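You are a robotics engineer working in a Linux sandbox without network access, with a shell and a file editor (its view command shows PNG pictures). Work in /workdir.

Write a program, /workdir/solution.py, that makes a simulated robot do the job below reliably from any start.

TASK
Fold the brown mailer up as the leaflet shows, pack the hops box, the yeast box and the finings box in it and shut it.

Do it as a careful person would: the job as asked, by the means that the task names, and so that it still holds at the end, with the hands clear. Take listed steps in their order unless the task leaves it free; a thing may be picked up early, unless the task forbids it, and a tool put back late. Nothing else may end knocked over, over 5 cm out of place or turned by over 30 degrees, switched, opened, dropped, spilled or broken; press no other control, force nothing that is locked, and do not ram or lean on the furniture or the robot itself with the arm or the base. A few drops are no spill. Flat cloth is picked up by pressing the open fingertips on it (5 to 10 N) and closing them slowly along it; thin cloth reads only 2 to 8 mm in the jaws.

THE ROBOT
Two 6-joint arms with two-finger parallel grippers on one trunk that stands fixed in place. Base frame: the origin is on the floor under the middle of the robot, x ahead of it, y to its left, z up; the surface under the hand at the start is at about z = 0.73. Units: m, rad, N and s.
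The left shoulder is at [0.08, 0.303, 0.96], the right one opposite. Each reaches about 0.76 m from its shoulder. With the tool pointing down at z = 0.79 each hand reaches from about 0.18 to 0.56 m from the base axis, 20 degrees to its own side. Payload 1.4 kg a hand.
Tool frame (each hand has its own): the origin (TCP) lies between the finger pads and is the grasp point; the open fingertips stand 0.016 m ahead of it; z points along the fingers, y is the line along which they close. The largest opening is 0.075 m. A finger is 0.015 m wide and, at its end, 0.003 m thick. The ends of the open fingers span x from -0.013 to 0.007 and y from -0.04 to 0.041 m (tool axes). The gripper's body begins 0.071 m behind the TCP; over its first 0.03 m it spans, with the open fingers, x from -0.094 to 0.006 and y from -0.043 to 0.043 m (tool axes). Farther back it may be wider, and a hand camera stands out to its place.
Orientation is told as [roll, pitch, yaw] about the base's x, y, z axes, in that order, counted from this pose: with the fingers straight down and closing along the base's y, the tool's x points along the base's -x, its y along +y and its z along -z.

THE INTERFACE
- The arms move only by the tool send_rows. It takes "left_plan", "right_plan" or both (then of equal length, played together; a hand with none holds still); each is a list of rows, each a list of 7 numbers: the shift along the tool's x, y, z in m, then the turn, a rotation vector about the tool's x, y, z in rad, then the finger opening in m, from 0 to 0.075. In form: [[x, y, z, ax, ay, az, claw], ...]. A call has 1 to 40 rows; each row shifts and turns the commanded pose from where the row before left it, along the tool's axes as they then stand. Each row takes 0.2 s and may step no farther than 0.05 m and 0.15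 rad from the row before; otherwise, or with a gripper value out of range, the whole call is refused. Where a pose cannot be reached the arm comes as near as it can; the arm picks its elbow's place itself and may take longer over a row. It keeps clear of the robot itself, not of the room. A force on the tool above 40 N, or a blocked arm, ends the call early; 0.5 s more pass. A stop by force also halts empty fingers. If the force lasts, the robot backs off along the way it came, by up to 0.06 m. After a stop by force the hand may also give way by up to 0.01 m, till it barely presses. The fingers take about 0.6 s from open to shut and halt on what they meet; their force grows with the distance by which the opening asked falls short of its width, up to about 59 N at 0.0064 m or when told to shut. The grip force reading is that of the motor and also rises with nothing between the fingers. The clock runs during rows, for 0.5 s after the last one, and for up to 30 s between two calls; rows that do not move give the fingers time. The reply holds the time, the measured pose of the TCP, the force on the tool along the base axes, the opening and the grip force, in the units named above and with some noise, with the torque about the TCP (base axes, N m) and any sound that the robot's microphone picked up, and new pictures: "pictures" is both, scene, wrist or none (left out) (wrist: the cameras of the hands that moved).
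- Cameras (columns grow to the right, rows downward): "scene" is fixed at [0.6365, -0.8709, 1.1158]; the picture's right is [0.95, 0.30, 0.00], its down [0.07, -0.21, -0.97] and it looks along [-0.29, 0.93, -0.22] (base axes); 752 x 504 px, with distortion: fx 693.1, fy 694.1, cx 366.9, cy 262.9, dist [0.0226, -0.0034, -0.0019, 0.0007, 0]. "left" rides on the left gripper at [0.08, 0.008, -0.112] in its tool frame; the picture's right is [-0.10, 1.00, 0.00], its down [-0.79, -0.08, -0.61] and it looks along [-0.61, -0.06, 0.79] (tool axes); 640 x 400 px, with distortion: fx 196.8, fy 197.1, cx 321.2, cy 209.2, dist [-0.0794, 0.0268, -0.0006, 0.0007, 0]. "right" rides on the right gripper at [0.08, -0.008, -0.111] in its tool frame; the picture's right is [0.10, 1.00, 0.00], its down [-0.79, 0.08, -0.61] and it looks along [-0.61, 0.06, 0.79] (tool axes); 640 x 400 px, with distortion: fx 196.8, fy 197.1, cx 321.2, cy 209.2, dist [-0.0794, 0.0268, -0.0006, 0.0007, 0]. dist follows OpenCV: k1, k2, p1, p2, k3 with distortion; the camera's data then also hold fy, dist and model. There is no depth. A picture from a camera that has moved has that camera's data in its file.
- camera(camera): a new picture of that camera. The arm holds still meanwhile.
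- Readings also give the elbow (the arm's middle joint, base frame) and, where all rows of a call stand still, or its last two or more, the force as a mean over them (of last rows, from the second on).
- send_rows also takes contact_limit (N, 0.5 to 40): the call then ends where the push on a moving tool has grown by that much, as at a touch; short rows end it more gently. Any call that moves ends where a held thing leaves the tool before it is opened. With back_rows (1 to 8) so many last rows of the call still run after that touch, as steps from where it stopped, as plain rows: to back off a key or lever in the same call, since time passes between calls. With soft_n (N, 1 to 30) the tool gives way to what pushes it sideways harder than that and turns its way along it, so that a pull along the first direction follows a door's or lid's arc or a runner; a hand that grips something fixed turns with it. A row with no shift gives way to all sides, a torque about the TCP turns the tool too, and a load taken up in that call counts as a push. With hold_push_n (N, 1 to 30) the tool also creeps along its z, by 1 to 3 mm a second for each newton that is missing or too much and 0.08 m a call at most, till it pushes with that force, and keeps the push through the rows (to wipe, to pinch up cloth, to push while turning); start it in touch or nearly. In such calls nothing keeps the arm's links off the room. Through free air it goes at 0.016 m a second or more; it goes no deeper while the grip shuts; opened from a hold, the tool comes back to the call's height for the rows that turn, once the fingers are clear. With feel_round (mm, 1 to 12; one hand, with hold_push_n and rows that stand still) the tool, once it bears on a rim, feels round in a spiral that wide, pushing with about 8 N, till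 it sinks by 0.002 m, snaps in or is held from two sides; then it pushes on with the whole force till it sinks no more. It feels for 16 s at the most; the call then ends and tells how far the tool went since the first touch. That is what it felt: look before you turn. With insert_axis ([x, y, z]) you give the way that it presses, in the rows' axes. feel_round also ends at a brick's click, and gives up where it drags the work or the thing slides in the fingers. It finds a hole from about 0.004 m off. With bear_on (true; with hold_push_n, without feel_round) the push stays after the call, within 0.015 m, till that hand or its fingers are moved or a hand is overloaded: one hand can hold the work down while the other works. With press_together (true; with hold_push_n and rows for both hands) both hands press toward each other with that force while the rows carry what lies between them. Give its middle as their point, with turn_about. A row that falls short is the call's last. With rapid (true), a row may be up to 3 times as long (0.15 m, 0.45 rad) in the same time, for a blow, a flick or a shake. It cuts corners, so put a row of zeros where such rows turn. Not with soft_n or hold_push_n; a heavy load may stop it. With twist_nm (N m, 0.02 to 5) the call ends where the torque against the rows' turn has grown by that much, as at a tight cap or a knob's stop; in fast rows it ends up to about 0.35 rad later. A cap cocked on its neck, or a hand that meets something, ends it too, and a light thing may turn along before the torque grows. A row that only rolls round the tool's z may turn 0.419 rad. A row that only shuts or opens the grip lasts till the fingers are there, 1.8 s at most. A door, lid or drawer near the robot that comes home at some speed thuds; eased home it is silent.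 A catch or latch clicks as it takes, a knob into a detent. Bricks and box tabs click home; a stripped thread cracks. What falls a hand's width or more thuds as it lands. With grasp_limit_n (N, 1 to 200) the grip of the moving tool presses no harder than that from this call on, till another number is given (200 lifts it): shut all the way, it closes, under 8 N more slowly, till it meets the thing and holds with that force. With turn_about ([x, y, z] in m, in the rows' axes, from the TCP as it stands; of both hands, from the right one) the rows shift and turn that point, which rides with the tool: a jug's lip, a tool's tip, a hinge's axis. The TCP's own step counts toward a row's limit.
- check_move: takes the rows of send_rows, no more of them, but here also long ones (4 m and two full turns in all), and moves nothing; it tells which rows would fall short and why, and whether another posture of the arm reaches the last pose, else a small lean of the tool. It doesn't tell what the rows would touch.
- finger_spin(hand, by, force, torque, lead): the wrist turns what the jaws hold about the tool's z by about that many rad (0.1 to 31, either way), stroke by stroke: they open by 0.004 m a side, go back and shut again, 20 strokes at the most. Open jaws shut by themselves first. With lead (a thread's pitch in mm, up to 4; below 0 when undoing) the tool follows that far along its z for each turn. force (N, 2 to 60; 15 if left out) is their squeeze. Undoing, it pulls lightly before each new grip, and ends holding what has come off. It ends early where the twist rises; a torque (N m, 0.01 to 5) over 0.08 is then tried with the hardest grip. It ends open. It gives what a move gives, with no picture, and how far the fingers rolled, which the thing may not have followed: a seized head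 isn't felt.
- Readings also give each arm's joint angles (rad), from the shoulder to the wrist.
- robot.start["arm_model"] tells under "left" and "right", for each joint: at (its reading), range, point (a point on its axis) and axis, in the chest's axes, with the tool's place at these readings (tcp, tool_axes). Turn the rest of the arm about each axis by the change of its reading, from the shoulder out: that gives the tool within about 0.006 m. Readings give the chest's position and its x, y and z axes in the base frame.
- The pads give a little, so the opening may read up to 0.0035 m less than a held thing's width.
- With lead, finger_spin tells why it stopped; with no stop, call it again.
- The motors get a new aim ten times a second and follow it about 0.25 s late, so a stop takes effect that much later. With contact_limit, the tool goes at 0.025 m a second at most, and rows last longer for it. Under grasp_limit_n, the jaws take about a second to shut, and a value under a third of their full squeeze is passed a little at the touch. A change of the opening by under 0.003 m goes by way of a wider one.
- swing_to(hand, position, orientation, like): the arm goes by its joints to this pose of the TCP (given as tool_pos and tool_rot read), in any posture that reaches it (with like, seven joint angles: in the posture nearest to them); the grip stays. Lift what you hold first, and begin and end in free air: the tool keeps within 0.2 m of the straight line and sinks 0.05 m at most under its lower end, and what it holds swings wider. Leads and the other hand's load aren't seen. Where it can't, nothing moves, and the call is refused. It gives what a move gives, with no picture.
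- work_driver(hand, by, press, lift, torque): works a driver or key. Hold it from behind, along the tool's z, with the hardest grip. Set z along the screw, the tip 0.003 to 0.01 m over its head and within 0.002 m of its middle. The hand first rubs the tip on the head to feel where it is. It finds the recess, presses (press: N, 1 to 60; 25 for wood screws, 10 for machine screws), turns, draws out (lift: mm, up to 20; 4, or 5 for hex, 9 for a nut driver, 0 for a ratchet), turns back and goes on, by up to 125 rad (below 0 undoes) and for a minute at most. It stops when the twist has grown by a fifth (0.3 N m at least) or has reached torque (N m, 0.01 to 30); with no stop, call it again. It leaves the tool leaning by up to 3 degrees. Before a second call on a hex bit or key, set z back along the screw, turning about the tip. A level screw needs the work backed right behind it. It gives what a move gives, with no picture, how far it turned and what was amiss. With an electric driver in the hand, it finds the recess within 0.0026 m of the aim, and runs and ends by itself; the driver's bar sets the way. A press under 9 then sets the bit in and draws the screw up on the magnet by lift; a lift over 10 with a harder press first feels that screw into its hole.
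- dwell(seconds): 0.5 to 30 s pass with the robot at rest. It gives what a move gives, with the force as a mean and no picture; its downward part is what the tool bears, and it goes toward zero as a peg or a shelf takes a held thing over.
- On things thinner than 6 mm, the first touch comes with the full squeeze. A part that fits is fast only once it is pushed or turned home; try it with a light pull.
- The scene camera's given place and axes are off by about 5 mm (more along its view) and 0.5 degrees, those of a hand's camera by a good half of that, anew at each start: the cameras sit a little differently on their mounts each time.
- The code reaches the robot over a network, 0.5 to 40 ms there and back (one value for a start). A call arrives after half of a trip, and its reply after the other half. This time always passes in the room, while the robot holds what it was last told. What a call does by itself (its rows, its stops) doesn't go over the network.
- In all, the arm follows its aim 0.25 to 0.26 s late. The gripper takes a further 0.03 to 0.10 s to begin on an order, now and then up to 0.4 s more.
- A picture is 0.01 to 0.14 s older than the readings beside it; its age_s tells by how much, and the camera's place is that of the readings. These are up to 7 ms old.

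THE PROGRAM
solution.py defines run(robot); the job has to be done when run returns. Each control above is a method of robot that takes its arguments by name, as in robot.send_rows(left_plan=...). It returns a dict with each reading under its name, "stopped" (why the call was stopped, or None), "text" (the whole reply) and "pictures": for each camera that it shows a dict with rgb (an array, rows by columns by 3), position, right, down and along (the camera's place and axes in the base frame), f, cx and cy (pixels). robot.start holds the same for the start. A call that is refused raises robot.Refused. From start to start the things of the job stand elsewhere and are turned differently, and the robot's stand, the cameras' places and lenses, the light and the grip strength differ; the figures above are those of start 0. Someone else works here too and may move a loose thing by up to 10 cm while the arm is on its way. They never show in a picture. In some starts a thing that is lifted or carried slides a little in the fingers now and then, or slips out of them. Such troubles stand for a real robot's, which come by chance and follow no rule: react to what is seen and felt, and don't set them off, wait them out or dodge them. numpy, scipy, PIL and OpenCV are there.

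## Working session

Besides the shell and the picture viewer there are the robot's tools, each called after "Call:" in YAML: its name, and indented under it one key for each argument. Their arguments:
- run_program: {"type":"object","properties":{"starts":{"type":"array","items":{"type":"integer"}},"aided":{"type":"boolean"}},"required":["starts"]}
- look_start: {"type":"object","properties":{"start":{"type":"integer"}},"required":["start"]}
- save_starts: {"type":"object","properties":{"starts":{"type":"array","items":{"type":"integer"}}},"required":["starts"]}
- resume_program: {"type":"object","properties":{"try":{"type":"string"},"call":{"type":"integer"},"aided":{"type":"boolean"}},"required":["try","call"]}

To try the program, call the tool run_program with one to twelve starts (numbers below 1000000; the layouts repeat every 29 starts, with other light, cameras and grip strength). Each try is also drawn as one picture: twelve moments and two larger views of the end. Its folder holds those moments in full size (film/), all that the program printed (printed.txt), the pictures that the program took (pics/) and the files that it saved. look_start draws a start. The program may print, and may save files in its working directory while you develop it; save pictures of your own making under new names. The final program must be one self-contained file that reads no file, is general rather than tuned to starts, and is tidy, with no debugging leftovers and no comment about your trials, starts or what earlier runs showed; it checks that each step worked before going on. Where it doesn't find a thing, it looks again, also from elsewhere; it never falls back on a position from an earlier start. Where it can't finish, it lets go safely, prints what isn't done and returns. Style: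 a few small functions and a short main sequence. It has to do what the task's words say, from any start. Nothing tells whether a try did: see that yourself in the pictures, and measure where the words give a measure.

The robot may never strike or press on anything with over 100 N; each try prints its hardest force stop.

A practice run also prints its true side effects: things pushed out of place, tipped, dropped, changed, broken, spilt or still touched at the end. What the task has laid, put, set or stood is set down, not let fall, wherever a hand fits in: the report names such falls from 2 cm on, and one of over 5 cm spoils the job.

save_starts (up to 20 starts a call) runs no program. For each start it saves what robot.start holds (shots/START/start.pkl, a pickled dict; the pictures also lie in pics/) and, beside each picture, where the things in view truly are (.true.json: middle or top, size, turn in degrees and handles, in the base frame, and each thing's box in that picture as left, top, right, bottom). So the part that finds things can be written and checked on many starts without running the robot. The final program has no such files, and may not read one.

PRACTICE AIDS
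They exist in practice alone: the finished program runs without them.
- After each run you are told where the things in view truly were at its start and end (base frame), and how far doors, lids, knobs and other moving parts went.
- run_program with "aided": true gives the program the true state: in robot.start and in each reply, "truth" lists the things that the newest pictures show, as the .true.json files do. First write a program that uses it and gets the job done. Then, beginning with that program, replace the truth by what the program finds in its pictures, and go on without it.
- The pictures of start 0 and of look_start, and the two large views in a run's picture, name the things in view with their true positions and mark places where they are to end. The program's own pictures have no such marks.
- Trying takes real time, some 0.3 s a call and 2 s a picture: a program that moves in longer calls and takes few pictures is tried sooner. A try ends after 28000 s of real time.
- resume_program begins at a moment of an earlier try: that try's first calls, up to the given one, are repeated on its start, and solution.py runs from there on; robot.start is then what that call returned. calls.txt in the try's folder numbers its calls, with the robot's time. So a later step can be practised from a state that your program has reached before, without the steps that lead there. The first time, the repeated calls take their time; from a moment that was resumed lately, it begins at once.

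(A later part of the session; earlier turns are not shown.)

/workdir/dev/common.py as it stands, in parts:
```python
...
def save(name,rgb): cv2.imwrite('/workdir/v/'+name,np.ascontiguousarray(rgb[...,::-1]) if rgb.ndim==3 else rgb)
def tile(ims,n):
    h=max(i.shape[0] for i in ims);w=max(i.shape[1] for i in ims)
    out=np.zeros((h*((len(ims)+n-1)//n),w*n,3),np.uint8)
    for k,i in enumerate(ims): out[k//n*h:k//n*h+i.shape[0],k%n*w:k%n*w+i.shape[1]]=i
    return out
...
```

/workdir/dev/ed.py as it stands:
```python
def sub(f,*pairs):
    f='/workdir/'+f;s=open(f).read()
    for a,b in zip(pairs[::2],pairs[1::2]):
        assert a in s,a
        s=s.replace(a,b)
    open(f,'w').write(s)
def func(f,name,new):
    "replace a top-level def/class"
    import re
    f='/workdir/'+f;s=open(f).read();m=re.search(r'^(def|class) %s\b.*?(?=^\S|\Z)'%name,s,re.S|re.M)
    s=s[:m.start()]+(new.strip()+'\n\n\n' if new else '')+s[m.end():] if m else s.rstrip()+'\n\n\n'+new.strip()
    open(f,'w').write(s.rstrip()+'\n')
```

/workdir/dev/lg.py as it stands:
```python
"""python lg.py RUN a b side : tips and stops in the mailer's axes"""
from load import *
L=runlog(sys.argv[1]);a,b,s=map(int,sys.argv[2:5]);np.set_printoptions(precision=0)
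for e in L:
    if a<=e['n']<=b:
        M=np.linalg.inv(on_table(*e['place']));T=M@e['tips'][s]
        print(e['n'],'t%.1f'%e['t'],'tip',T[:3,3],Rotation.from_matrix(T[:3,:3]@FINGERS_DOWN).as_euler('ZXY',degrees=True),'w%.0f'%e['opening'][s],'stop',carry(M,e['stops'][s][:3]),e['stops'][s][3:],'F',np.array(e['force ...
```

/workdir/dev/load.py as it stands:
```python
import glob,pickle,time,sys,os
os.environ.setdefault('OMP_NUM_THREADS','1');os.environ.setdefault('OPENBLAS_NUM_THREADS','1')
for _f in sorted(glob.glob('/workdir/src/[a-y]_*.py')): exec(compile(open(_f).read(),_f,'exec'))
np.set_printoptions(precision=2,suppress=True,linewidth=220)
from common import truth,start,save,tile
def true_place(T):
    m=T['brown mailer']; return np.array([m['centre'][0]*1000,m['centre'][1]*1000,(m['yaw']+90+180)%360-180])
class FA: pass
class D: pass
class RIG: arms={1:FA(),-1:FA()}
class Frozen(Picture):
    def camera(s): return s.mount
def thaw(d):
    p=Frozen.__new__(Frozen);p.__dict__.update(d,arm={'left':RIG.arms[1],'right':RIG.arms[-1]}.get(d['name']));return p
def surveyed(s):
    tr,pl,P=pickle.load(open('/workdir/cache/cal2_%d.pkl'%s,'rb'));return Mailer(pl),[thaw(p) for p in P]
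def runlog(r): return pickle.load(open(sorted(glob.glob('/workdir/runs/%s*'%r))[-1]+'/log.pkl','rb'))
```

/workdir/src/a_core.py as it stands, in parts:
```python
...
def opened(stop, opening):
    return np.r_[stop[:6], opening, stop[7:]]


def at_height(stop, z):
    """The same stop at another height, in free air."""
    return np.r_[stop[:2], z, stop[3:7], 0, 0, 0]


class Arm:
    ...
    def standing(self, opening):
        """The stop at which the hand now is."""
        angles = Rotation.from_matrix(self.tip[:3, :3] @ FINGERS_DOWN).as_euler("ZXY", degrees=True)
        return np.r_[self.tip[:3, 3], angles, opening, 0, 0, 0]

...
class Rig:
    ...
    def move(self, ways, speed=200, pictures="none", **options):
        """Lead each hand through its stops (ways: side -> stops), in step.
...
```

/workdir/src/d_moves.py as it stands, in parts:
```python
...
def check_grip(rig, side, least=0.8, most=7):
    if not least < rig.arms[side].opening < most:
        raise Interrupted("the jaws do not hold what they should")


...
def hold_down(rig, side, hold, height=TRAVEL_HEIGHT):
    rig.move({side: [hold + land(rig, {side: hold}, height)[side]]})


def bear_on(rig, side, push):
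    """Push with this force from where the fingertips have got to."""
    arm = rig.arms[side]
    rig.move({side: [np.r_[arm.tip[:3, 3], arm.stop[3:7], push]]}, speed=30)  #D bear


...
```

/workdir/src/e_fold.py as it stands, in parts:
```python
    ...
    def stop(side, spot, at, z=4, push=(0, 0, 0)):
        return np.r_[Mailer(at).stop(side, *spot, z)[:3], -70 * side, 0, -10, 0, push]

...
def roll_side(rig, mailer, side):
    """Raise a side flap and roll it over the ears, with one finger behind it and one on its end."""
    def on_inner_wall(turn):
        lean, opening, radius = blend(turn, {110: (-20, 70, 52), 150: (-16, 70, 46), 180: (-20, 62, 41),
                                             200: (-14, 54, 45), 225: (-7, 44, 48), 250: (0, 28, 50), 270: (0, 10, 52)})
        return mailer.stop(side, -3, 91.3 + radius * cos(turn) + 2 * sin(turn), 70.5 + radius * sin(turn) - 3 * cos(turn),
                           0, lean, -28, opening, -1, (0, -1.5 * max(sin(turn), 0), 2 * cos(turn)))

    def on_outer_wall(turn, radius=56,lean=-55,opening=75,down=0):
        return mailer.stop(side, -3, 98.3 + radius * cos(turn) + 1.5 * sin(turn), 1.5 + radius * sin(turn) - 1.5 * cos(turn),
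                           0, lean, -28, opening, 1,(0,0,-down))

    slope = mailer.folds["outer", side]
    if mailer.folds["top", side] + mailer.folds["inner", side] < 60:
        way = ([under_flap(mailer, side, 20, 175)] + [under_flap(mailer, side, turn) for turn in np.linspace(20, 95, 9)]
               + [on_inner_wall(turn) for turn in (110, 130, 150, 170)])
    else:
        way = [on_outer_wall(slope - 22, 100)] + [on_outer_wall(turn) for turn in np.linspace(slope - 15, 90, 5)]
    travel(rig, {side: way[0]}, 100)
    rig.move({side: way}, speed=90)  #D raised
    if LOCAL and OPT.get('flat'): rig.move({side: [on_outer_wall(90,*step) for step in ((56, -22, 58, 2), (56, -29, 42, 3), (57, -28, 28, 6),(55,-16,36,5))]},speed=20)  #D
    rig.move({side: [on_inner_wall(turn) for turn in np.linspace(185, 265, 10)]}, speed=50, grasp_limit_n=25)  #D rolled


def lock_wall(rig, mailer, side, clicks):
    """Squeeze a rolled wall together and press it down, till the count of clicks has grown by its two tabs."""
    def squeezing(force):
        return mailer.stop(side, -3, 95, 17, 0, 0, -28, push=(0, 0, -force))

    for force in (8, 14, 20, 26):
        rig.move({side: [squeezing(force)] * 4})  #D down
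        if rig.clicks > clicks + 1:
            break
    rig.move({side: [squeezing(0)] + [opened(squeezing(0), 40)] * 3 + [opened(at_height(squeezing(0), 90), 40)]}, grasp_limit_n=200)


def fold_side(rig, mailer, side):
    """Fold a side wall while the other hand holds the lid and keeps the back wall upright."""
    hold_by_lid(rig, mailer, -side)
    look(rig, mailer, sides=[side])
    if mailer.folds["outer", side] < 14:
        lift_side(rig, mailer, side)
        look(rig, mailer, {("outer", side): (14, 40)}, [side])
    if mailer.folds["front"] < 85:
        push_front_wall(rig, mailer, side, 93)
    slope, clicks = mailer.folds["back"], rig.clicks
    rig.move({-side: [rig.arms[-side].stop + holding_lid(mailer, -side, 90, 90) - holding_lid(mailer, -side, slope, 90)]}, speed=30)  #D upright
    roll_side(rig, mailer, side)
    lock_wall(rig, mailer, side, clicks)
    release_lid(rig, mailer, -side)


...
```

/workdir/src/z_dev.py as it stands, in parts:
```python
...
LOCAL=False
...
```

Call:
resume_program:
  try: "051_start14"
  call: 115
  aided: true

```text
start 14: the program ran to its end; ended at 470 s after 26 calls; force stops 0; side effects: none; picture: runs/053_start14/film.png
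truly, at the start (base frame, m): brown mailer middle [0.316, -0.143, 0.731], turned -107.0 degrees; hops box middle [0.542, 0.056, 0.738], turned 16.0 degrees; brown mailer inside top [0.32, -0.144, 0.733], turned -107.0 degrees; yeast box middle [0.487, -0.42, 0.738], turned 142.0 degrees; finings box middle [0.612, -0.379, 0.738], turned -79.0 degrees; brown mailer left front ear middle [0.262, 0.002, 0.731], turned to -0.0 degrees (shut 90.0, open 0.0); brown mailer left outer wall middle [0.356, -0.016, 0.731], turned to 0.0 degrees (shut 90.0, open 0.0); brown mailer front wall middle [0.225, -0.114, 0.731], turned to 0.0 degrees (shut 90.0, open 0.0); brown mailer left wall top middle [0.367, 0.02, 0.731], turned to 0.0 degrees (shut 90.0, open 0.0); brown mailer left inner wall middle [0.378, 0.056, 0.731], turned to 0.0 degrees (shut 90.0, open 0.0); brown mailer right outer wall middle [0.277, -0.27, 0.731], turned to 0.0 degrees (shut 90.0, open 0.0); brown mailer right wall top middle [0.266, -0.306, 0.731], turned to 0.0 degrees (shut 90.0, open 0.0); brown mailer left back ear middle [0.443, -0.054, 0.731], turned to 0.0 degrees (shut 90.0, open 0.0); brown mailer right inner wall middle [0.255, -0.342, 0.731], turned to 0.0 degrees (shut 90.0, open 0.0); brown mailer right back ear middle [0.371, -0.288, 0.731], turned to 0.0 degrees (shut 90.0, open 0.0); brown mailer right front ear middle [0.19, -0.232, 0.731], turned to -0.0 degrees (shut 90.0, open 0.0)
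truly, at the end (base frame, m): brown mailer middle [0.374, -0.032, 0.731], turned -88.0 degrees; hops box middle [0.663, 0.203, 0.738], turned -9.0 degrees; brown mailer inside top [0.378, -0.032, 0.733], turned -88.0 degrees; yeast box middle [0.487, -0.42, 0.738], turned 142.0 degrees; finings box middle [0.612, -0.379, 0.738], turned -79.0 degrees; brown mailer right lid wing middle [0.447, -0.143, 0.861], turned to 0.0 degrees (shut 90.0, open 0.0); brown mailer left lid wing middle [0.44, 0.083, 0.861], turned to 0.5 degrees (shut 90.0, open 0.0); brown mailer left wall top middle [0.371, 0.063, 0.802], turned to 69.3 degrees (shut 90.0, open 0.0); brown mailer right front ear middle [0.341, -0.127, 0.766], turned to 93.0 degrees (shut 90.0, open 0.0); brown mailer left outer wall middle [0.371, 0.066, 0.766], turned to 89.9 degrees (shut 90.0, open 0.0); brown mailer right inner wall middle [0.38, -0.24, 0.732], turned to 0.2 degrees (shut 90.0, open 0.0); brown mailer left inner wall middle [0.371, 0.059, 0.769], turned to 109.6 degrees (shut 90.0, open 0.0); brown mailer right wall top middle [0.379, -0.203, 0.732], turned to 0.3 degrees (shut 90.0, open 0.0); brown mailer right outer wall middle [0.378, -0.165, 0.732], turned to 0.2 degrees (shut 90.0, open 0.0); brown mailer right back ear middle [0.412, -0.126, 0.766], turned to 89.9 degrees (shut 90.0, open 0.0); brown mailer left back ear middle [0.406, 0.064, 0.766], turned to 89.6 degrees (shut 90.0, open 0.0)
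truly, parts that move: brown mailer left front ear turns from 90 (shut) to 0 (open) degrees: -0 at the start, -0 to 94.7 on the way, 89.6 at the end; brown mailer left outer wall turns from 90 (shut) to 0 (open) degrees: 0 at the start, 0 to 90.4 on the way, 89.9 at the end; brown mailer front wall turns from 90 (shut) to 0 (open) degrees: 0 at the start, 0 to 89.4 on the way, 86.4 at the end; brown mailer left wall top turns from 90 (shut) to 0 (open) degrees: 0 at the start, -0.3 to 91 on the way, 69.3 at the end; brown mailer left inner wall turns from 90 (shut) to 0 (open) degrees: 0 at the start, 0 to 110.6 on the way, 109.6 at the end; brown mailer right outer wall turns from 90 (shut) to 0 (open) degrees: 0 at the start, 0 to 7.8 on the way, 0.2 at the end; brown mailer right wall top turns from 90 (shut) to 0 (open) degrees: 0 at the start, -0.2 to 0.3 on the way, 0.3 at the end; brown mailer left back ear turns from 90 (shut) to 0 (open) degrees: 0 at the start, 0 to 90.2 on the way, 89.6 at the end
```

```bash
cd /workdir; cut -c1-170 runs/053*/notes.txt
```

```text
118   lid held r e[-7 -2 -3] w2 F12 m [-18  -1  -1] FR=83 BA=81 LI=6
120 look t415 0.78 [347 -31   0] BA 80 LI 7 FR 84
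126 look t431 0.79 [358 -28   0] err [0 0 0] BA 84 LI 5 FR 83 lo 29
129   stood l e[ 1 -2  0] w0 F5 r e[-3  0 -2] w2 F7 m [0 1 0] FR=86 BA=86 LI=3 lo=28
130   upright r e[ 0  0 -2] w2 F7 m [0 0 0] FR=86 BA=88 lo=28
132   raised l e[-4  2 -2] w64 F5 r e[ 0  0 -2] w2 F6 m [0 0 0] FR=86 BA=88 lt=76 li=12
133   rolled l e[ 1 -3  3] w24 F13 r e[ 0 -1 -2] w2 F6 m [ 0 -1  0] FR=86 BA=88 li=72
134   down l e[ 0 -4  3] w23 F25 r e[ 0 -1 -2] w2 F4 m [ 0 -1  0] FR=86 BA=88 li=78
135   down l e[-1 -4  2] w22 F27 r e[ 0 -1 -2] w2 F5 m [ 0 -1  0] FR=86 BA=88 li=80
136   down l e[-4 -2 -2] w22 F30 r e[ 0 -1 -2] w2 F6 m [ 0 -1  0] FR=86 BA=88 li=82
137   down l e[ -7   2 -12] w9 F11 r e[ 0 -1 -2] w2 F5 m [ 0 -1  0] FR=86 BA=88 lt=70 li=111
141 look t470 0.77 [361 -35   1] BA 86 LI -0 FR 87 lo 90 lt 129 li 49
```

```bash
cd /workdir/dev
python - <<'E'
from ed import *
sub('src/e_fold.py','''    if LOCAL and OPT.get('flat'): rig.move({side: [on_outer_wall(90,*step) for step in ((56, -22, 58, 2), (56, -29, 42, 3), (57, -28, 28, 6),(55,-16,36,5))]},speed=20)  #D
''','',',lean=-55,opening=75,down=0','','0, lean, -28, opening, 1,(0,0,-down))','0, -55, -28, 75, 1)',
'225: (-7, 44, 48), 250: (0, 28, 50), 270: (0, 10, 52)}','225: (-7, 44, 50), 250: (0, 28, 50)}',
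'np.linspace(185, 265, 10)]}, speed=50, grasp_limit_n=25)','np.linspace(185, 248, 8)]}, speed=50, grasp_limit_n=40)')
func('src/e_fold.py','lock_wall','''
def lock_wall(rig, mailer, side, clicks):
    """Squeeze a rolled wall together and press it down, till the count of clicks has grown by its two tabs."""
    def astride_wall(z, opening):
        return mailer.stop(side, -3, 100 - max(opening, 10) / 2, z, 0, 0, -28, opening)

    rig.move({side: [astride_wall(z, opening) for z, opening in ((25, 24), (27, 18), (29, 12), (30, 0), (31, 0), (31, 0), (31, 0))]}, speed=10)  #D squeezed
    check_grip(rig, side, 6, 13)
    for force in (10, 16, 22):
        if rig.clicks < clicks + 2:
            bear_on(rig, side, (0, 0, -force))
    here = rig.arms[side].standing(30)
    rig.move({side: [opened(here, 0), here, here, here, at_height(here, 90)]}, grasp_limit_n=200)  #D released
    top = mailer.stop(side, -6, 93, 73.5, 0, 0, -20, push=(0, 0, -12))
    hold_down(rig, side, top, 90)
    rig.move({side: [rig.arms[side].stop] * 4 + [at_height(top, 90)]})  #D pressed
''')
E
cd ..; ./mk x22
```

```text
(no output)
```

Call:
resume_program:
  try: "051_start14"
  call: 115
  aided: true

```text
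start 14: the program ran to its end; ended at 474 s after 30 calls; force stops 0; side effects: none; picture: runs/054_start14/film.png
truly, at the start (base frame, m): brown mailer middle [0.316, -0.143, 0.731], turned -107.0 degrees; hops box middle [0.542, 0.056, 0.738], turned 16.0 degrees; brown mailer inside top [0.32, -0.144, 0.733], turned -107.0 degrees; yeast box middle [0.487, -0.42, 0.738], turned 142.0 degrees; finings box middle [0.612, -0.379, 0.738], turned -79.0 degrees; brown mailer left front ear middle [0.262, 0.002, 0.731], turned to -0.0 degrees (shut 90.0, open 0.0); brown mailer left outer wall middle [0.356, -0.016, 0.731], turned to 0.0 degrees (shut 90.0, open 0.0); brown mailer front wall middle [0.225, -0.114, 0.731], turned to 0.0 degrees (shut 90.0, open 0.0); brown mailer left wall top middle [0.367, 0.02, 0.731], turned to 0.0 degrees (shut 90.0, open 0.0); brown mailer left inner wall middle [0.378, 0.056, 0.731], turned to 0.0 degrees (shut 90.0, open 0.0); brown mailer right outer wall middle [0.277, -0.27, 0.731], turned to 0.0 degrees (shut 90.0, open 0.0); brown mailer right wall top middle [0.266, -0.306, 0.731], turned to 0.0 degrees (shut 90.0, open 0.0); brown mailer left back ear middle [0.443, -0.054, 0.731], turned to 0.0 degrees (shut 90.0, open 0.0); brown mailer right inner wall middle [0.255, -0.342, 0.731], turned to 0.0 degrees (shut 90.0, open 0.0); brown mailer right back ear middle [0.371, -0.288, 0.731], turned to 0.0 degrees (shut 90.0, open 0.0); brown mailer right front ear middle [0.19, -0.232, 0.731], turned to -0.0 degrees (shut 90.0, open 0.0)
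truly, at the end (base frame, m): brown mailer middle [0.375, -0.031, 0.731], turned -88.0 degrees; hops box middle [0.663, 0.203, 0.738], turned -9.0 degrees; brown mailer inside top [0.379, -0.031, 0.733], turned -88.0 degrees; yeast box middle [0.487, -0.42, 0.738], turned 142.0 degrees; finings box middle [0.612, -0.379, 0.738], turned -79.0 degrees; brown mailer left lid wing middle [0.442, 0.084, 0.861], turned to 0.5 degrees (shut 90.0, open 0.0); brown mailer left wall top middle [0.372, 0.064, 0.802], turned to 69.4 degrees (shut 90.0, open 0.0); brown mailer right lid wing middle [0.45, -0.141, 0.861], turned to -0.0 degrees (shut 90.0, open 0.0); brown mailer right front ear middle [0.342, -0.125, 0.766], turned to 93.0 degrees (shut 90.0, open 0.0); brown mailer left front ear middle [0.336, 0.063, 0.766], turned to 89.6 degrees (shut 90.0, open 0.0); brown mailer left outer wall middle [0.372, 0.068, 0.766], turned to 89.9 degrees (shut 90.0, open 0.0); brown mailer left inner wall middle [0.372, 0.061, 0.769], turned to 109.3 degrees (shut 90.0, open 0.0); brown mailer right inner wall middle [0.381, -0.239, 0.732], turned to 0.3 degrees (shut 90.0, open 0.0); brown mailer right wall top middle [0.38, -0.201, 0.732], turned to 0.3 degrees (shut 90.0, open 0.0); brown mailer right outer wall middle [0.379, -0.164, 0.732], turned to 0.2 degrees (shut 90.0, open 0.0); brown mailer right back ear middle [0.414, -0.124, 0.766], turned to 89.9 degrees (shut 90.0, open 0.0)
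truly, parts that move: brown mailer left front ear turns from 90 (shut) to 0 (open) degrees: -0 at the start, -0 to 94.7 on the way, 89.6 at the end; brown mailer left outer wall turns from 90 (shut) to 0 (open) degrees: 0 at the start, 0 to 90.4 on the way, 89.9 at the end; brown mailer front wall turns from 90 (shut) to 0 (open) degrees: 0 at the start, 0 to 89.3 on the way, 86.3 at the end; brown mailer left wall top turns from 90 (shut) to 0 (open) degrees: 0 at the start, -0.3 to 99.2 on the way, 69.4 at the end; brown mailer left inner wall turns from 90 (shut) to 0 (open) degrees: 0 at the start, 0 to 110.5 on the way, 109.3 at the end; brown mailer right outer wall turns from 90 (shut) to 0 (open) degrees: 0 at the start, 0 to 7.7 on the way, 0.2 at the end; brown mailer right wall top turns from 90 (shut) to 0 (open) degrees: 0 at the start, -0.2 to 0.3 on the way, 0.3 at the end; brown mailer left back ear turns from 90 (shut) to 0 (open) degrees: 0 at the start, 0 to 90 on the way, 89.6 at the end
```

```bash
cd /workdir; cut -c1-170 runs/054*/notes.txt
```

```text
118   lid held r e[-7 -2 -3] w2 F12 m [-18  -1  -1] FR=83 BA=81 LI=6
120 look t415 0.77 [347 -31   0] BA 79 LI 7 FR 84
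126 look t431 0.78 [359 -28   0] err [0 0 0] BA 85 LI 4 FR 83 lo 29
129   stood l e[ 1  0 -1] w0 F5 r e[-2 -1 -2] w2 F6 m [0 0 0] FR=86 BA=86 LI=3 lo=28
130   upright r e[ 1 -1 -2] w2 F9 m [0 0 0] FR=86 BA=87 lo=28
132   raised l e[-3  2 -2] w64 F5 r e[ 0 -1 -2] w2 F7 m [ 0 -1  1] FR=86 BA=87 lt=76 li=12
133   rolled l e[ 1 -1  1] w30 F7 r e[ 0 -1 -2] w2 F6 m [ 0 -1  0] FR=86 BA=87 lt=99 li=58
134   squeezed l e[-1 -1 -2] w9 F6 r e[-1 -1 -2] w2 F6 m [-2 -2  1] tilt 1 FR=86 BA=87 lt=70 li=110
135   bear l e[-2  0 -2] w9 F10 r e[-1 -1 -2] w2 F7 m [-2 -2  1] FR=86 BA=87 lt=70 li=110
136   bear l e[-1  1 -2] w9 F24 r e[-1 -1 -2] w2 F5 m [-2 -2  1] FR=86 BA=87 lt=70 li=110
137   bear l e[-3  3 -4] w9 F26 r e[-1 -1 -2] w2 F6 m [-2 -2  1] FR=86 BA=87 lt=70 li=110
138   released l e[ 4 -4  2] w30 F3 r e[-1 -1 -2] w2 F6 m [-2 -2  0] FR=86 lt=69 li=110
142   pressed l e[ 0 -1 -1] w0 F4 r e[-1 -1 -2] w2 F6 m [-2 -2  0] FR=86 BA=87 lt=69 li=109
145 look t473 0.79 [361 -34   1] BA 86 LI -0 FR 87 lo 91 lt 62 li 123
```

```bash
cd /workdir; for r in 041 042 043; do echo == $r; cut -c1-200 runs/${r}*/printed.txt | grep -v "lid held\|tilted\|under"; done; grep -n "def lock_wall" -A22 src_048/e_fold.py; cd dev; python lg.py 054 138 142 1; python - <<'E'
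from load import *
L=runlog('054');e=L[-1];e=[e for e in L if e['n']==145][0]
save('a.png',tile([cv2.resize(p['rgb'][30:270,200:440],None,fx=3,fy=3,interpolation=cv2.INTER_CUBIC)[::-1,::-1] for p in e['pictures']],2))
for e in L:
    if e['n'] in(134,135,136,137,138,142): print(e['n'],[e['folds'][k,1] for k in('outer','top','inner')],[(k,1) in e['seen'] for k in('outer','top','inner')])
print(e['things']['left inner wall'])
E
```

```text
== 041
89 flap l e[ 3 -1  1] w53.3 m [4 3 1] FR~83 BA=92 LI=-10 lfe=93 lbe=90 lo=59 lt=7 li=7 rfe=94 rbe=92
90 flap l e[ 2  1 -1] w69.6 m [4 3 1] FR~83 BA=92 LI=-10 lfe=93 lbe=90 lo=86 lt=13 li=13 lw=-1 rfe~94 rbe=92
91 roll 125 l e[ 0  1 -1] w69.6 m [4 3 1] FR=83 BA~92 LI=-9 lfe=93 lbe=90 lo=90 lt=33 li=15 lw=-3 rfe~94 rbe=92
92 roll 150 l e[0 0 0] w69.6 m [4 3 1] FR=83 BA=92 LI=-9 lfe=93 lbe=90 lo=90 lt=55 li=14 lw=-2 rfe~94 rbe~92
93 roll 180 l e[-1  2 -1] w68.1 m [4 3 1] FR=83 BA=92 LI=-9 lfe=93 lbe=90 lo=90 lt=72 li=24 lw=-2 rfe~94 rbe=92
94 roll 200 l e[ 1  2 -1] w61.1 m [4 3 1] FR=83 BA=91 LI=-8 lfe=93 lbe=90 lo=89 lt=75 li=36 lw=-2 rfe~94 rbe=92
95 roll 225 l e[ 2  3 -1] w44.0 m [4 3 1] FR=83 BA=91 LI=-8 lfe=93 lbe=90 lo=90 lt=84 li=54 lw=-2 rfe~94 rbe=92
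96 roll 250 l e[2 3 0] w26.6 m [4 2 1] FR=84 BA=91 LI=-8 lfe=92 lbe=90 lo=90 lt=88 li=74 lw=-2 rfe~94 rbe=92
97 roll 270 l e[ 3 -1  4] w20.4 m [4 2 1] FR=84 BA=91 LI=-8 lfe=92 lbe=90 lo=90 lt=81 li=86 lw=-2 rfe~94 rbe=92
98 pinch l e[4 4 2] w8.9 m [4 2 1] FR=84 BA=91 LI=-8 lfe=90 lbe=90 lo=90 lt=69 li=111 lw=-2 rfe~94 rbe=92
99 free l e[ 1 -2 -1] w50.3 m [4 2 1] FR=84 BA~91 LI=-9 lfe=88 lbe=90 lo=51 lt=46 li=57 lw=-2 rfe~94 rbe=91
kept 99
101 look m [4 2 1] FR~84 BA~78 LI~-10 lfe=88 lbe=90 lo=51 lt=46 li=57 lw=-2 rfe=94 rbe~91
kept 101
== 042
99 down 4 [-4.8, 0.6, 20.8] l e[3 2 2] w8.9 m [4 2 1] FR=84 BA=91 LI=-8 lfe=90 lbe=90 lo=90 lt=70 li=111 lw=-2 rfe~94 rbe=92
100 down 8 [-6.8, 1.2, 24.3] l e[3 3 2] w8.9 m [4 2 1] FR=84 BA=91 LI=-8 lfe=90 lbe=90 lo=90 lt=72 li=108 lw=-2 rfe~94 rbe=92
101 down 14 [-6.3, 1.1, 25.6] l e[2 3 0] w8.9 m [4 2 1] FR=84 BA=91 LI=-8 lfe=90 lbe=90 lo=90 lt=77 li=104 lw=-2 rfe~94 rbe=92
102 down 20 [-5.4, 0.3, 25.6] l e[ 1  5 -3] w8.9 m [4 2 1] FR=84 BA=91 LI=-8 lfe=90 lbe=90 lo=90 lt=78 li=102 lw=-2 rfe~94 rbe=92
103 grip 59 [-6.9, 2.3, 26.7] l e[3 3 0] w8.5 m [4 2 1] FR=84 BA=91 LI=-8 lfe=90 lbe=90 lo=90 lt=79 li=102 lw=-2 rfe~94 rbe=92
   #104 heard: click, click
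104 grip 8 [-2.1, 1.6, 11.2] l e[ 3  2 -4] w9.2 m [4 2 1] FR=84 BA=91 LI=-8 lfe=90 lbe=90 lo=90 lt=80 li=100 lw=-2 rfe~94 rbe=91
105 open 12 l e[-2  2 -5] w12.2 m [3 3 1] FR=84 BA=91 LI=-9 lfe=90 lbe=90 lo=90 lt=79 li=100 lw=-2 rfe~94 rbe=91
106 open 16 l e[-2  1 -5] w16.3 m [3 3 1] FR=84 BA=91 LI=-9 lfe=90 lbe=90 lo=90 lt=79 li=100 lw=-2 rfe~94 rbe=91
107 open 30 l e[-2  1 -5] w30.3 m [3 3 1] FR=84 BA=91 LI=-9 lfe=90 lbe=90 lo=90 lt=79 li=100 lw=-2 rfe~94 rbe=91
== 043
90 pinch l e[3 2 2] w8.9 m [3 3 1] FR=84 BA=91 LI=-9 lfe=90 lbe=90 lo=90 lt=71 li=109 lw=-2 rfe~94 rbe=92
91 down [-4.1, 1.4, 27.3] l e[ 2  4 -1] w8.9 m [3 3 1] FR=84 BA=91 LI=-8 lfe=90 lbe=90 lo=90 lt=72 li=108 lw=-2 rfe~94 rbe=92
92 free l e[ 6 -4  0] w39.6 m [3 3 1] FR=84 BA=91 LI=-9 lfe=90 lbe=90 lo=90 lt=72 li=107 lw=-2 rfe~94 rbe~92
   #94 heard: click, click
96 top [-1.1, 0.9, 12.3] l e[-2  1  0] w0.0 m [3 3 1] FR=84 BA=91 LI=-9 lfe=90 lbe=90 lo=90 lt=81 li=99 lw=-2 rfe~94 rbe~92
100 top [-1.4, 0.3, 18.5] l e[-3  1 -1] w0.0 m [3 3 1] FR=84 BA=91 LI=-9 lfe=90 lbe=90 lo=90 lt=85 li=95 lw=-2 rfe~94 rbe~92
101 free l e[ 0  0 -1] w0.0 m [3 3 1] FR=84 BA~91 LI=-9 lfe=90 lbe=90 lo=90 lt=85 li=94 lw=-2 rfe~94 rbe=92
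103 look m [3 2 1] FR~84 BA~91 LI~-11 lfe=90 lbe~90 lo=90 lt=85 li=94 lw=-2 rfe=94 rbe=92
kept 103
kept 106
112 pinch r e[4 4 7] w20.7 m [ 2 -1  0] FR=84 BA=91 LI=-9 lfe~90 lbe~90 lo~90 lt=85 li=94 lw=2 rfe=92 rbe~91 ro=90 rt=83 ri=82
113 down [2.0, 0.3, 6.7] r e[ 0  0 -4] w9.2 m [ 2 -1  0] FR=84 BA=91 LI=-10 lfe~90 lbe~90 lo~90 lt=85 li~94 lw=2 rfe=90 rbe=90 ro=90 rt=73 ri=107
114 free r e[8 7 2] w40.0 m [ 2 -1  0] FR=84 BA~91 LI=-10 lfe~90 lbe~90 lo~90 lt=85 li~94 lw=2 rfe=90 rbe=90 ro=90 rt=74 ri=105
   #116 heard: click, click
118 top [-1.7, -1.5, 9.1] r e[-2  0  0] w0.0 m [ 2 -1  0] FR=84 BA~91 LI=-9 lfe~90 lbe~90 lo~90 lt=85 li~94 lw=2 rfe=90 rbe=90 ro=90 rt=81 ri=99
122 top [-1.6, -0.3, 14.9] r e[-2  0 -1] w0.0 m [ 2 -1  0] FR=84 BA~91 LI=-9 lfe~90 lbe~90 lo~90 lt=85 li~94 lw=2 rfe=90 rbe=90 ro=90 rt=84 ri=96
123 free r e[0 2 0] w0.0 m [ 2 -1  0] FR=84 BA~91 LI=-10 lfe~90 lbe~90 lo~90 lt=85 li~94 lw=2 rfe=90 rbe=90 ro=90 rt=84 ri=96
125 look m [3 2 0] FR~84 BA~91 LI~-11 lfe=90 lbe~90 lo=90 lt=85 li=94 lw=1 rfe=90 rbe=90 ro=90 rt=84 ri=96
kept 125
138 t462.3 tip [-4. 96. 92.] [  1.  -0. -29.] w30 stop [ -8. 100.  90.] [ -0.   1. -28.  30.   0.   0.   0.] F [ 0.  1. -3.]
139 t463.6 tip [-4. 93. 82.] [  0.  -0. -20.] w0 stop [-4. 95. 84.] [ -0.   0. -20.   0.   0.   0.   0.] F [-4.  4. -0.]
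140 t465.0 tip [-7. 96. 75.] [  0.   0. -20.] w0 stop [-4. 95. 73.] [ -0.   0. -20.   0.   0.   0.  -4.] F [-0.  0. 17.]
141 t465.7 tip [-7. 96. 74.] [ -0.   0. -19.] w0 stop [-4. 95. 75.] [ -0.   0. -20.   0.   0.   0. -12.] F [-3.  1. 17.]
142 t467.4 tip [-4. 94. 89.] [ -0.  -0. -20.] w0 stop [-4. 95. 90.] [ -0.   0. -20.   0.   0.   0.   0.] F [ 2. -3. -2.]Traceback (most recent call last):
  File "<stdin>", line 3, in <module>
  File "/workdir/dev/common.py", line 11, in tile
    h=max(i.shape[0] for i in ims);w=max(i.shape[1] for i in ims)
ValueError: max() iterable argument is empty
```

View /workdir/v/a.png

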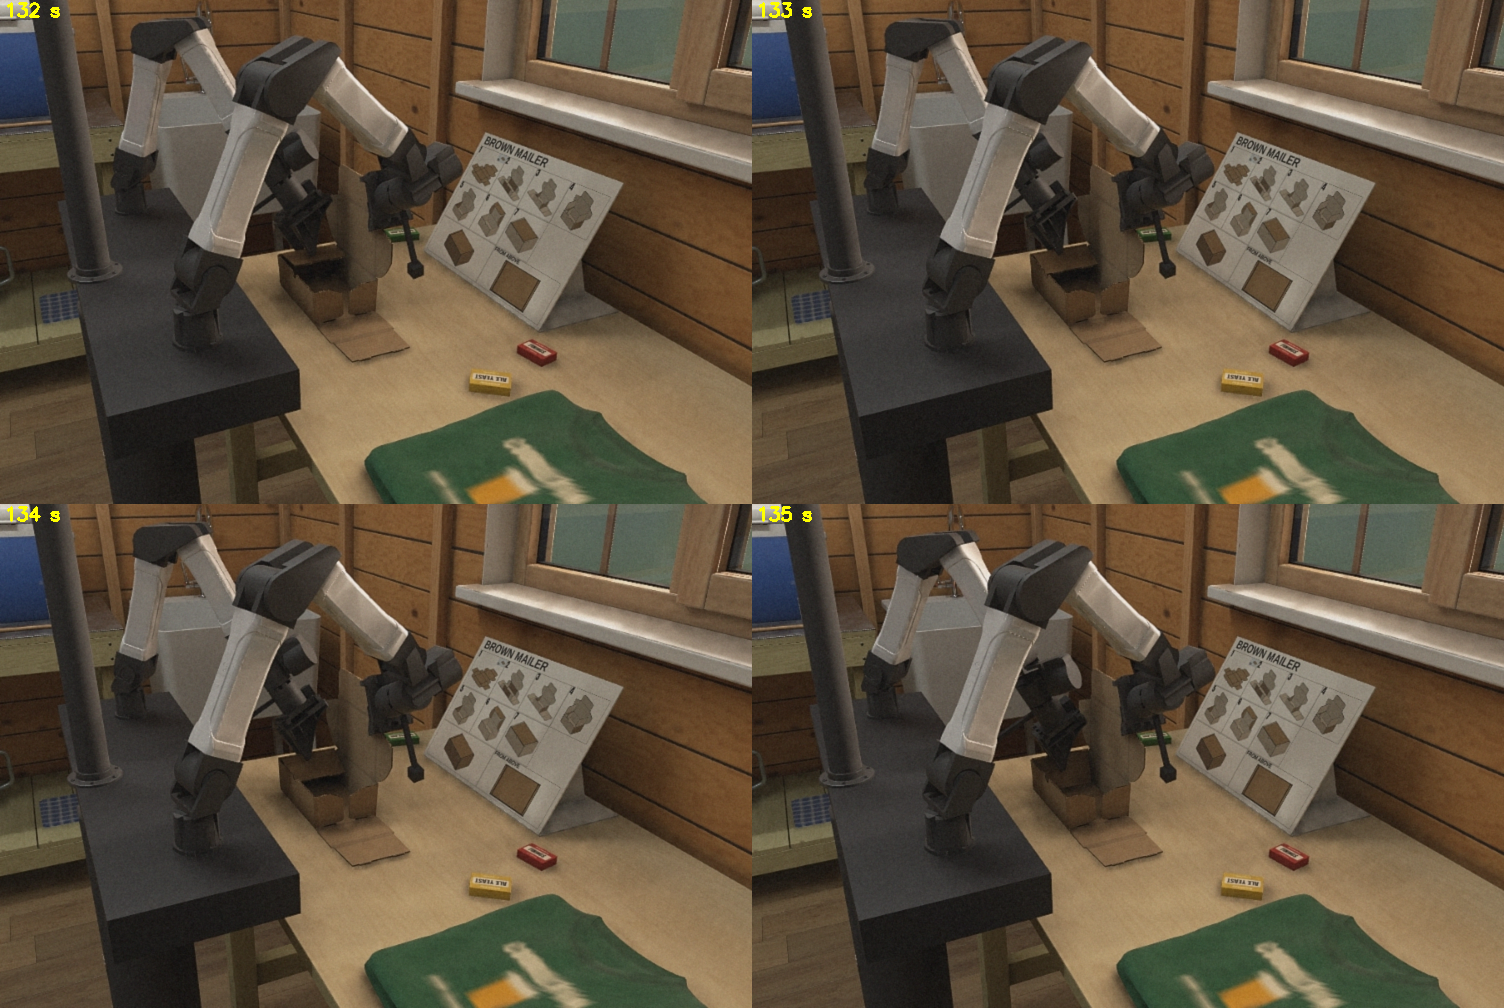

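```bash
cd /workdir/dev
python - <<'E'
from ed import *
func('src/e_fold.py','lock_wall','''
def lock_wall(rig, mailer, side):
    """Squeeze a rolled wall till its tabs are over their slots, stroke them in and press them home from above."""
    def astride_wall(z, opening=0, down=0):
        return mailer.stop(side, -3, 100 - max(opening, 10) / 2, z, 0, 0, -28, opening, push=(0, 0, -down))

    rig.move({side: [astride_wall(25, 24), astride_wall(27, 18), astride_wall(29, 12)] + [astride_wall(31)] * 4}, speed=10)  #D squeezed
    check_grip(rig, side, 6, 13)
    rig.move({side: [astride_wall(29), astride_wall(29, 0, 12), astride_wall(16, 0, 12)]}, speed=10, grasp_limit_n=14)  #D stroked
    rig.move({side: [astride_wall(18)] + [astride_wall(18, 24)] * 3 + [astride_wall(90, 24)]}, grasp_limit_n=200)  #D released
    top = mailer.stop(side, -10, 91, 73.5, -80, 0, -5, 45, push=(0, 0, -12))
    hold_down(rig, side, top, 90)
    bear_on(rig, side, top[7:])
    rig.move({side: [at_height(top, 90)]})  #D pressed
''')
sub('src/e_fold.py','lock_wall(rig, mailer, side, clicks)','lock_wall(rig, mailer, side)','slope, clicks = mailer.folds["back"], rig.clicks','slope = mailer.folds["back"]')
E
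cd ..; ./mk x22
```

```text
(no output)
```

Call:
resume_program:
  try: "051_start14"
  call: 115
  aided: true

```text
start 14: the program ran to its end; ended at 470 s after 25 calls; force stops 1, the hardest at 41 N; side effects: none; picture: runs/055_start14/film.png
truly, at the start (base frame, m): brown mailer middle [0.316, -0.143, 0.731], turned -107.0 degrees; hops box middle [0.542, 0.056, 0.738], turned 16.0 degrees; brown mailer inside top [0.32, -0.144, 0.733], turned -107.0 degrees; yeast box middle [0.487, -0.42, 0.738], turned 142.0 degrees; finings box middle [0.612, -0.379, 0.738], turned -79.0 degrees; brown mailer left front ear middle [0.262, 0.002, 0.731], turned to -0.0 degrees (shut 90.0, open 0.0); brown mailer left outer wall middle [0.356, -0.016, 0.731], turned to 0.0 degrees (shut 90.0, open 0.0); brown mailer front wall middle [0.225, -0.114, 0.731], turned to 0.0 degrees (shut 90.0, open 0.0); brown mailer left wall top middle [0.367, 0.02, 0.731], turned to 0.0 degrees (shut 90.0, open 0.0); brown mailer left inner wall middle [0.378, 0.056, 0.731], turned to 0.0 degrees (shut 90.0, open 0.0); brown mailer right outer wall middle [0.277, -0.27, 0.731], turned to 0.0 degrees (shut 90.0, open 0.0); brown mailer right wall top middle [0.266, -0.306, 0.731], turned to 0.0 degrees (shut 90.0, open 0.0); brown mailer left back ear middle [0.443, -0.054, 0.731], turned to 0.0 degrees (shut 90.0, open 0.0); brown mailer right inner wall middle [0.255, -0.342, 0.731], turned to 0.0 degrees (shut 90.0, open 0.0); brown mailer right back ear middle [0.371, -0.288, 0.731], turned to 0.0 degrees (shut 90.0, open 0.0); brown mailer right front ear middle [0.19, -0.232, 0.731], turned to -0.0 degrees (shut 90.0, open 0.0)
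truly, at the end (base frame, m): brown mailer middle [0.368, -0.025, 0.731], turned -90.0 degrees; hops box middle [0.663, 0.203, 0.738], turned -9.0 degrees; brown mailer inside top [0.372, -0.024, 0.733], turned -90.0 degrees; yeast box middle [0.487, -0.42, 0.738], turned 142.0 degrees; finings box middle [0.612, -0.379, 0.738], turned -79.0 degrees; brown mailer right lid wing middle [0.437, -0.137, 0.861], turned to 0.0 degrees (shut 90.0, open 0.0); brown mailer left lid wing middle [0.436, 0.089, 0.861], turned to 0.5 degrees (shut 90.0, open 0.0); brown mailer left wall top middle [0.368, 0.071, 0.801], turned to 74.7 degrees (shut 90.0, open 0.0); brown mailer left front ear middle [0.332, 0.07, 0.766], turned to 89.6 degrees (shut 90.0, open 0.0); brown mailer right front ear middle [0.332, -0.118, 0.766], turned to 93.0 degrees (shut 90.0, open 0.0); brown mailer left outer wall middle [0.368, 0.074, 0.766], turned to 89.8 degrees (shut 90.0, open 0.0); brown mailer left inner wall middle [0.368, 0.067, 0.768], turned to 104.5 degrees (shut 90.0, open 0.0); brown mailer right inner wall middle [0.369, -0.233, 0.733], turned to 0.2 degrees (shut 90.0, open 0.0); brown mailer right wall top middle [0.369, -0.195, 0.732], turned to 0.4 degrees (shut 90.0, open 0.0); brown mailer right outer wall middle [0.369, -0.158, 0.732], turned to 0.5 degrees (shut 90.0, open 0.0); brown mailer left back ear middle [0.403, 0.071, 0.766], turned to 89.6 degrees (shut 90.0, open 0.0)
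truly, parts that move: brown mailer left front ear turns from 90 (shut) to 0 (open) degrees: -0 at the start, -0 to 94.7 on the way, 89.6 at the end; brown mailer left outer wall turns from 90 (shut) to 0 (open) degrees: 0 at the start, 0 to 90.4 on the way, 89.8 at the end; brown mailer front wall turns from 90 (shut) to 0 (open) degrees: 0 at the start, 0 to 89.5 on the way, 86.3 at the end; brown mailer left wall top turns from 90 (shut) to 0 (open) degrees: 0 at the start, -0.3 to 98.6 on the way, 74.7 at the end; brown mailer left inner wall turns from 90 (shut) to 0 (open) degrees: 0 at the start, 0 to 110.4 on the way, 104.5 at the end; brown mailer right outer wall turns from 90 (shut) to 0 (open) degrees: 0 at the start, 0 to 7.5 on the way, 0.5 at the end; brown mailer right wall top turns from 90 (shut) to 0 (open) degrees: 0 at the start, -0.2 to 0.4 on the way, 0.4 at the end; brown mailer left back ear turns from 90 (shut) to 0 (open) degrees: 0 at the start, 0 to 90.1 on the way, 89.6 at the end
```

```bash
cd /workdir; cut -c1-170 runs/055*/notes.txt | tail -n +6
```

```text
132   raised l e[-4  3 -2] w64 F5 r e[ 1 -1 -2] w2 F7 m [0 1 1] FR=86 BA=87 lt=76 li=12
133   rolled l e[1 0 1] w33 F5 r e[ 1 -1 -2] w2 F6 m [ 0 -1  0] FR=86 BA=87 lt=99 li=57
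134   squeezed l e[-2  0 -2] w9 F8 r e[-1 -1 -2] w2 F6 m [-3 -1  0] tilt 1 FR=86 BA=87 LI=3 lt=70 li=110
135   # stopped in row 11 (left hand): the force on the tool passed its limit at 41 N (the readings are from after the stop); the commanded pose is now the measured one
135 interrupted fold_side
140 look t469 0.75 [355 -28   0] BA 87 LI 0 FR 86 lo 90 lt 57 li 128
```

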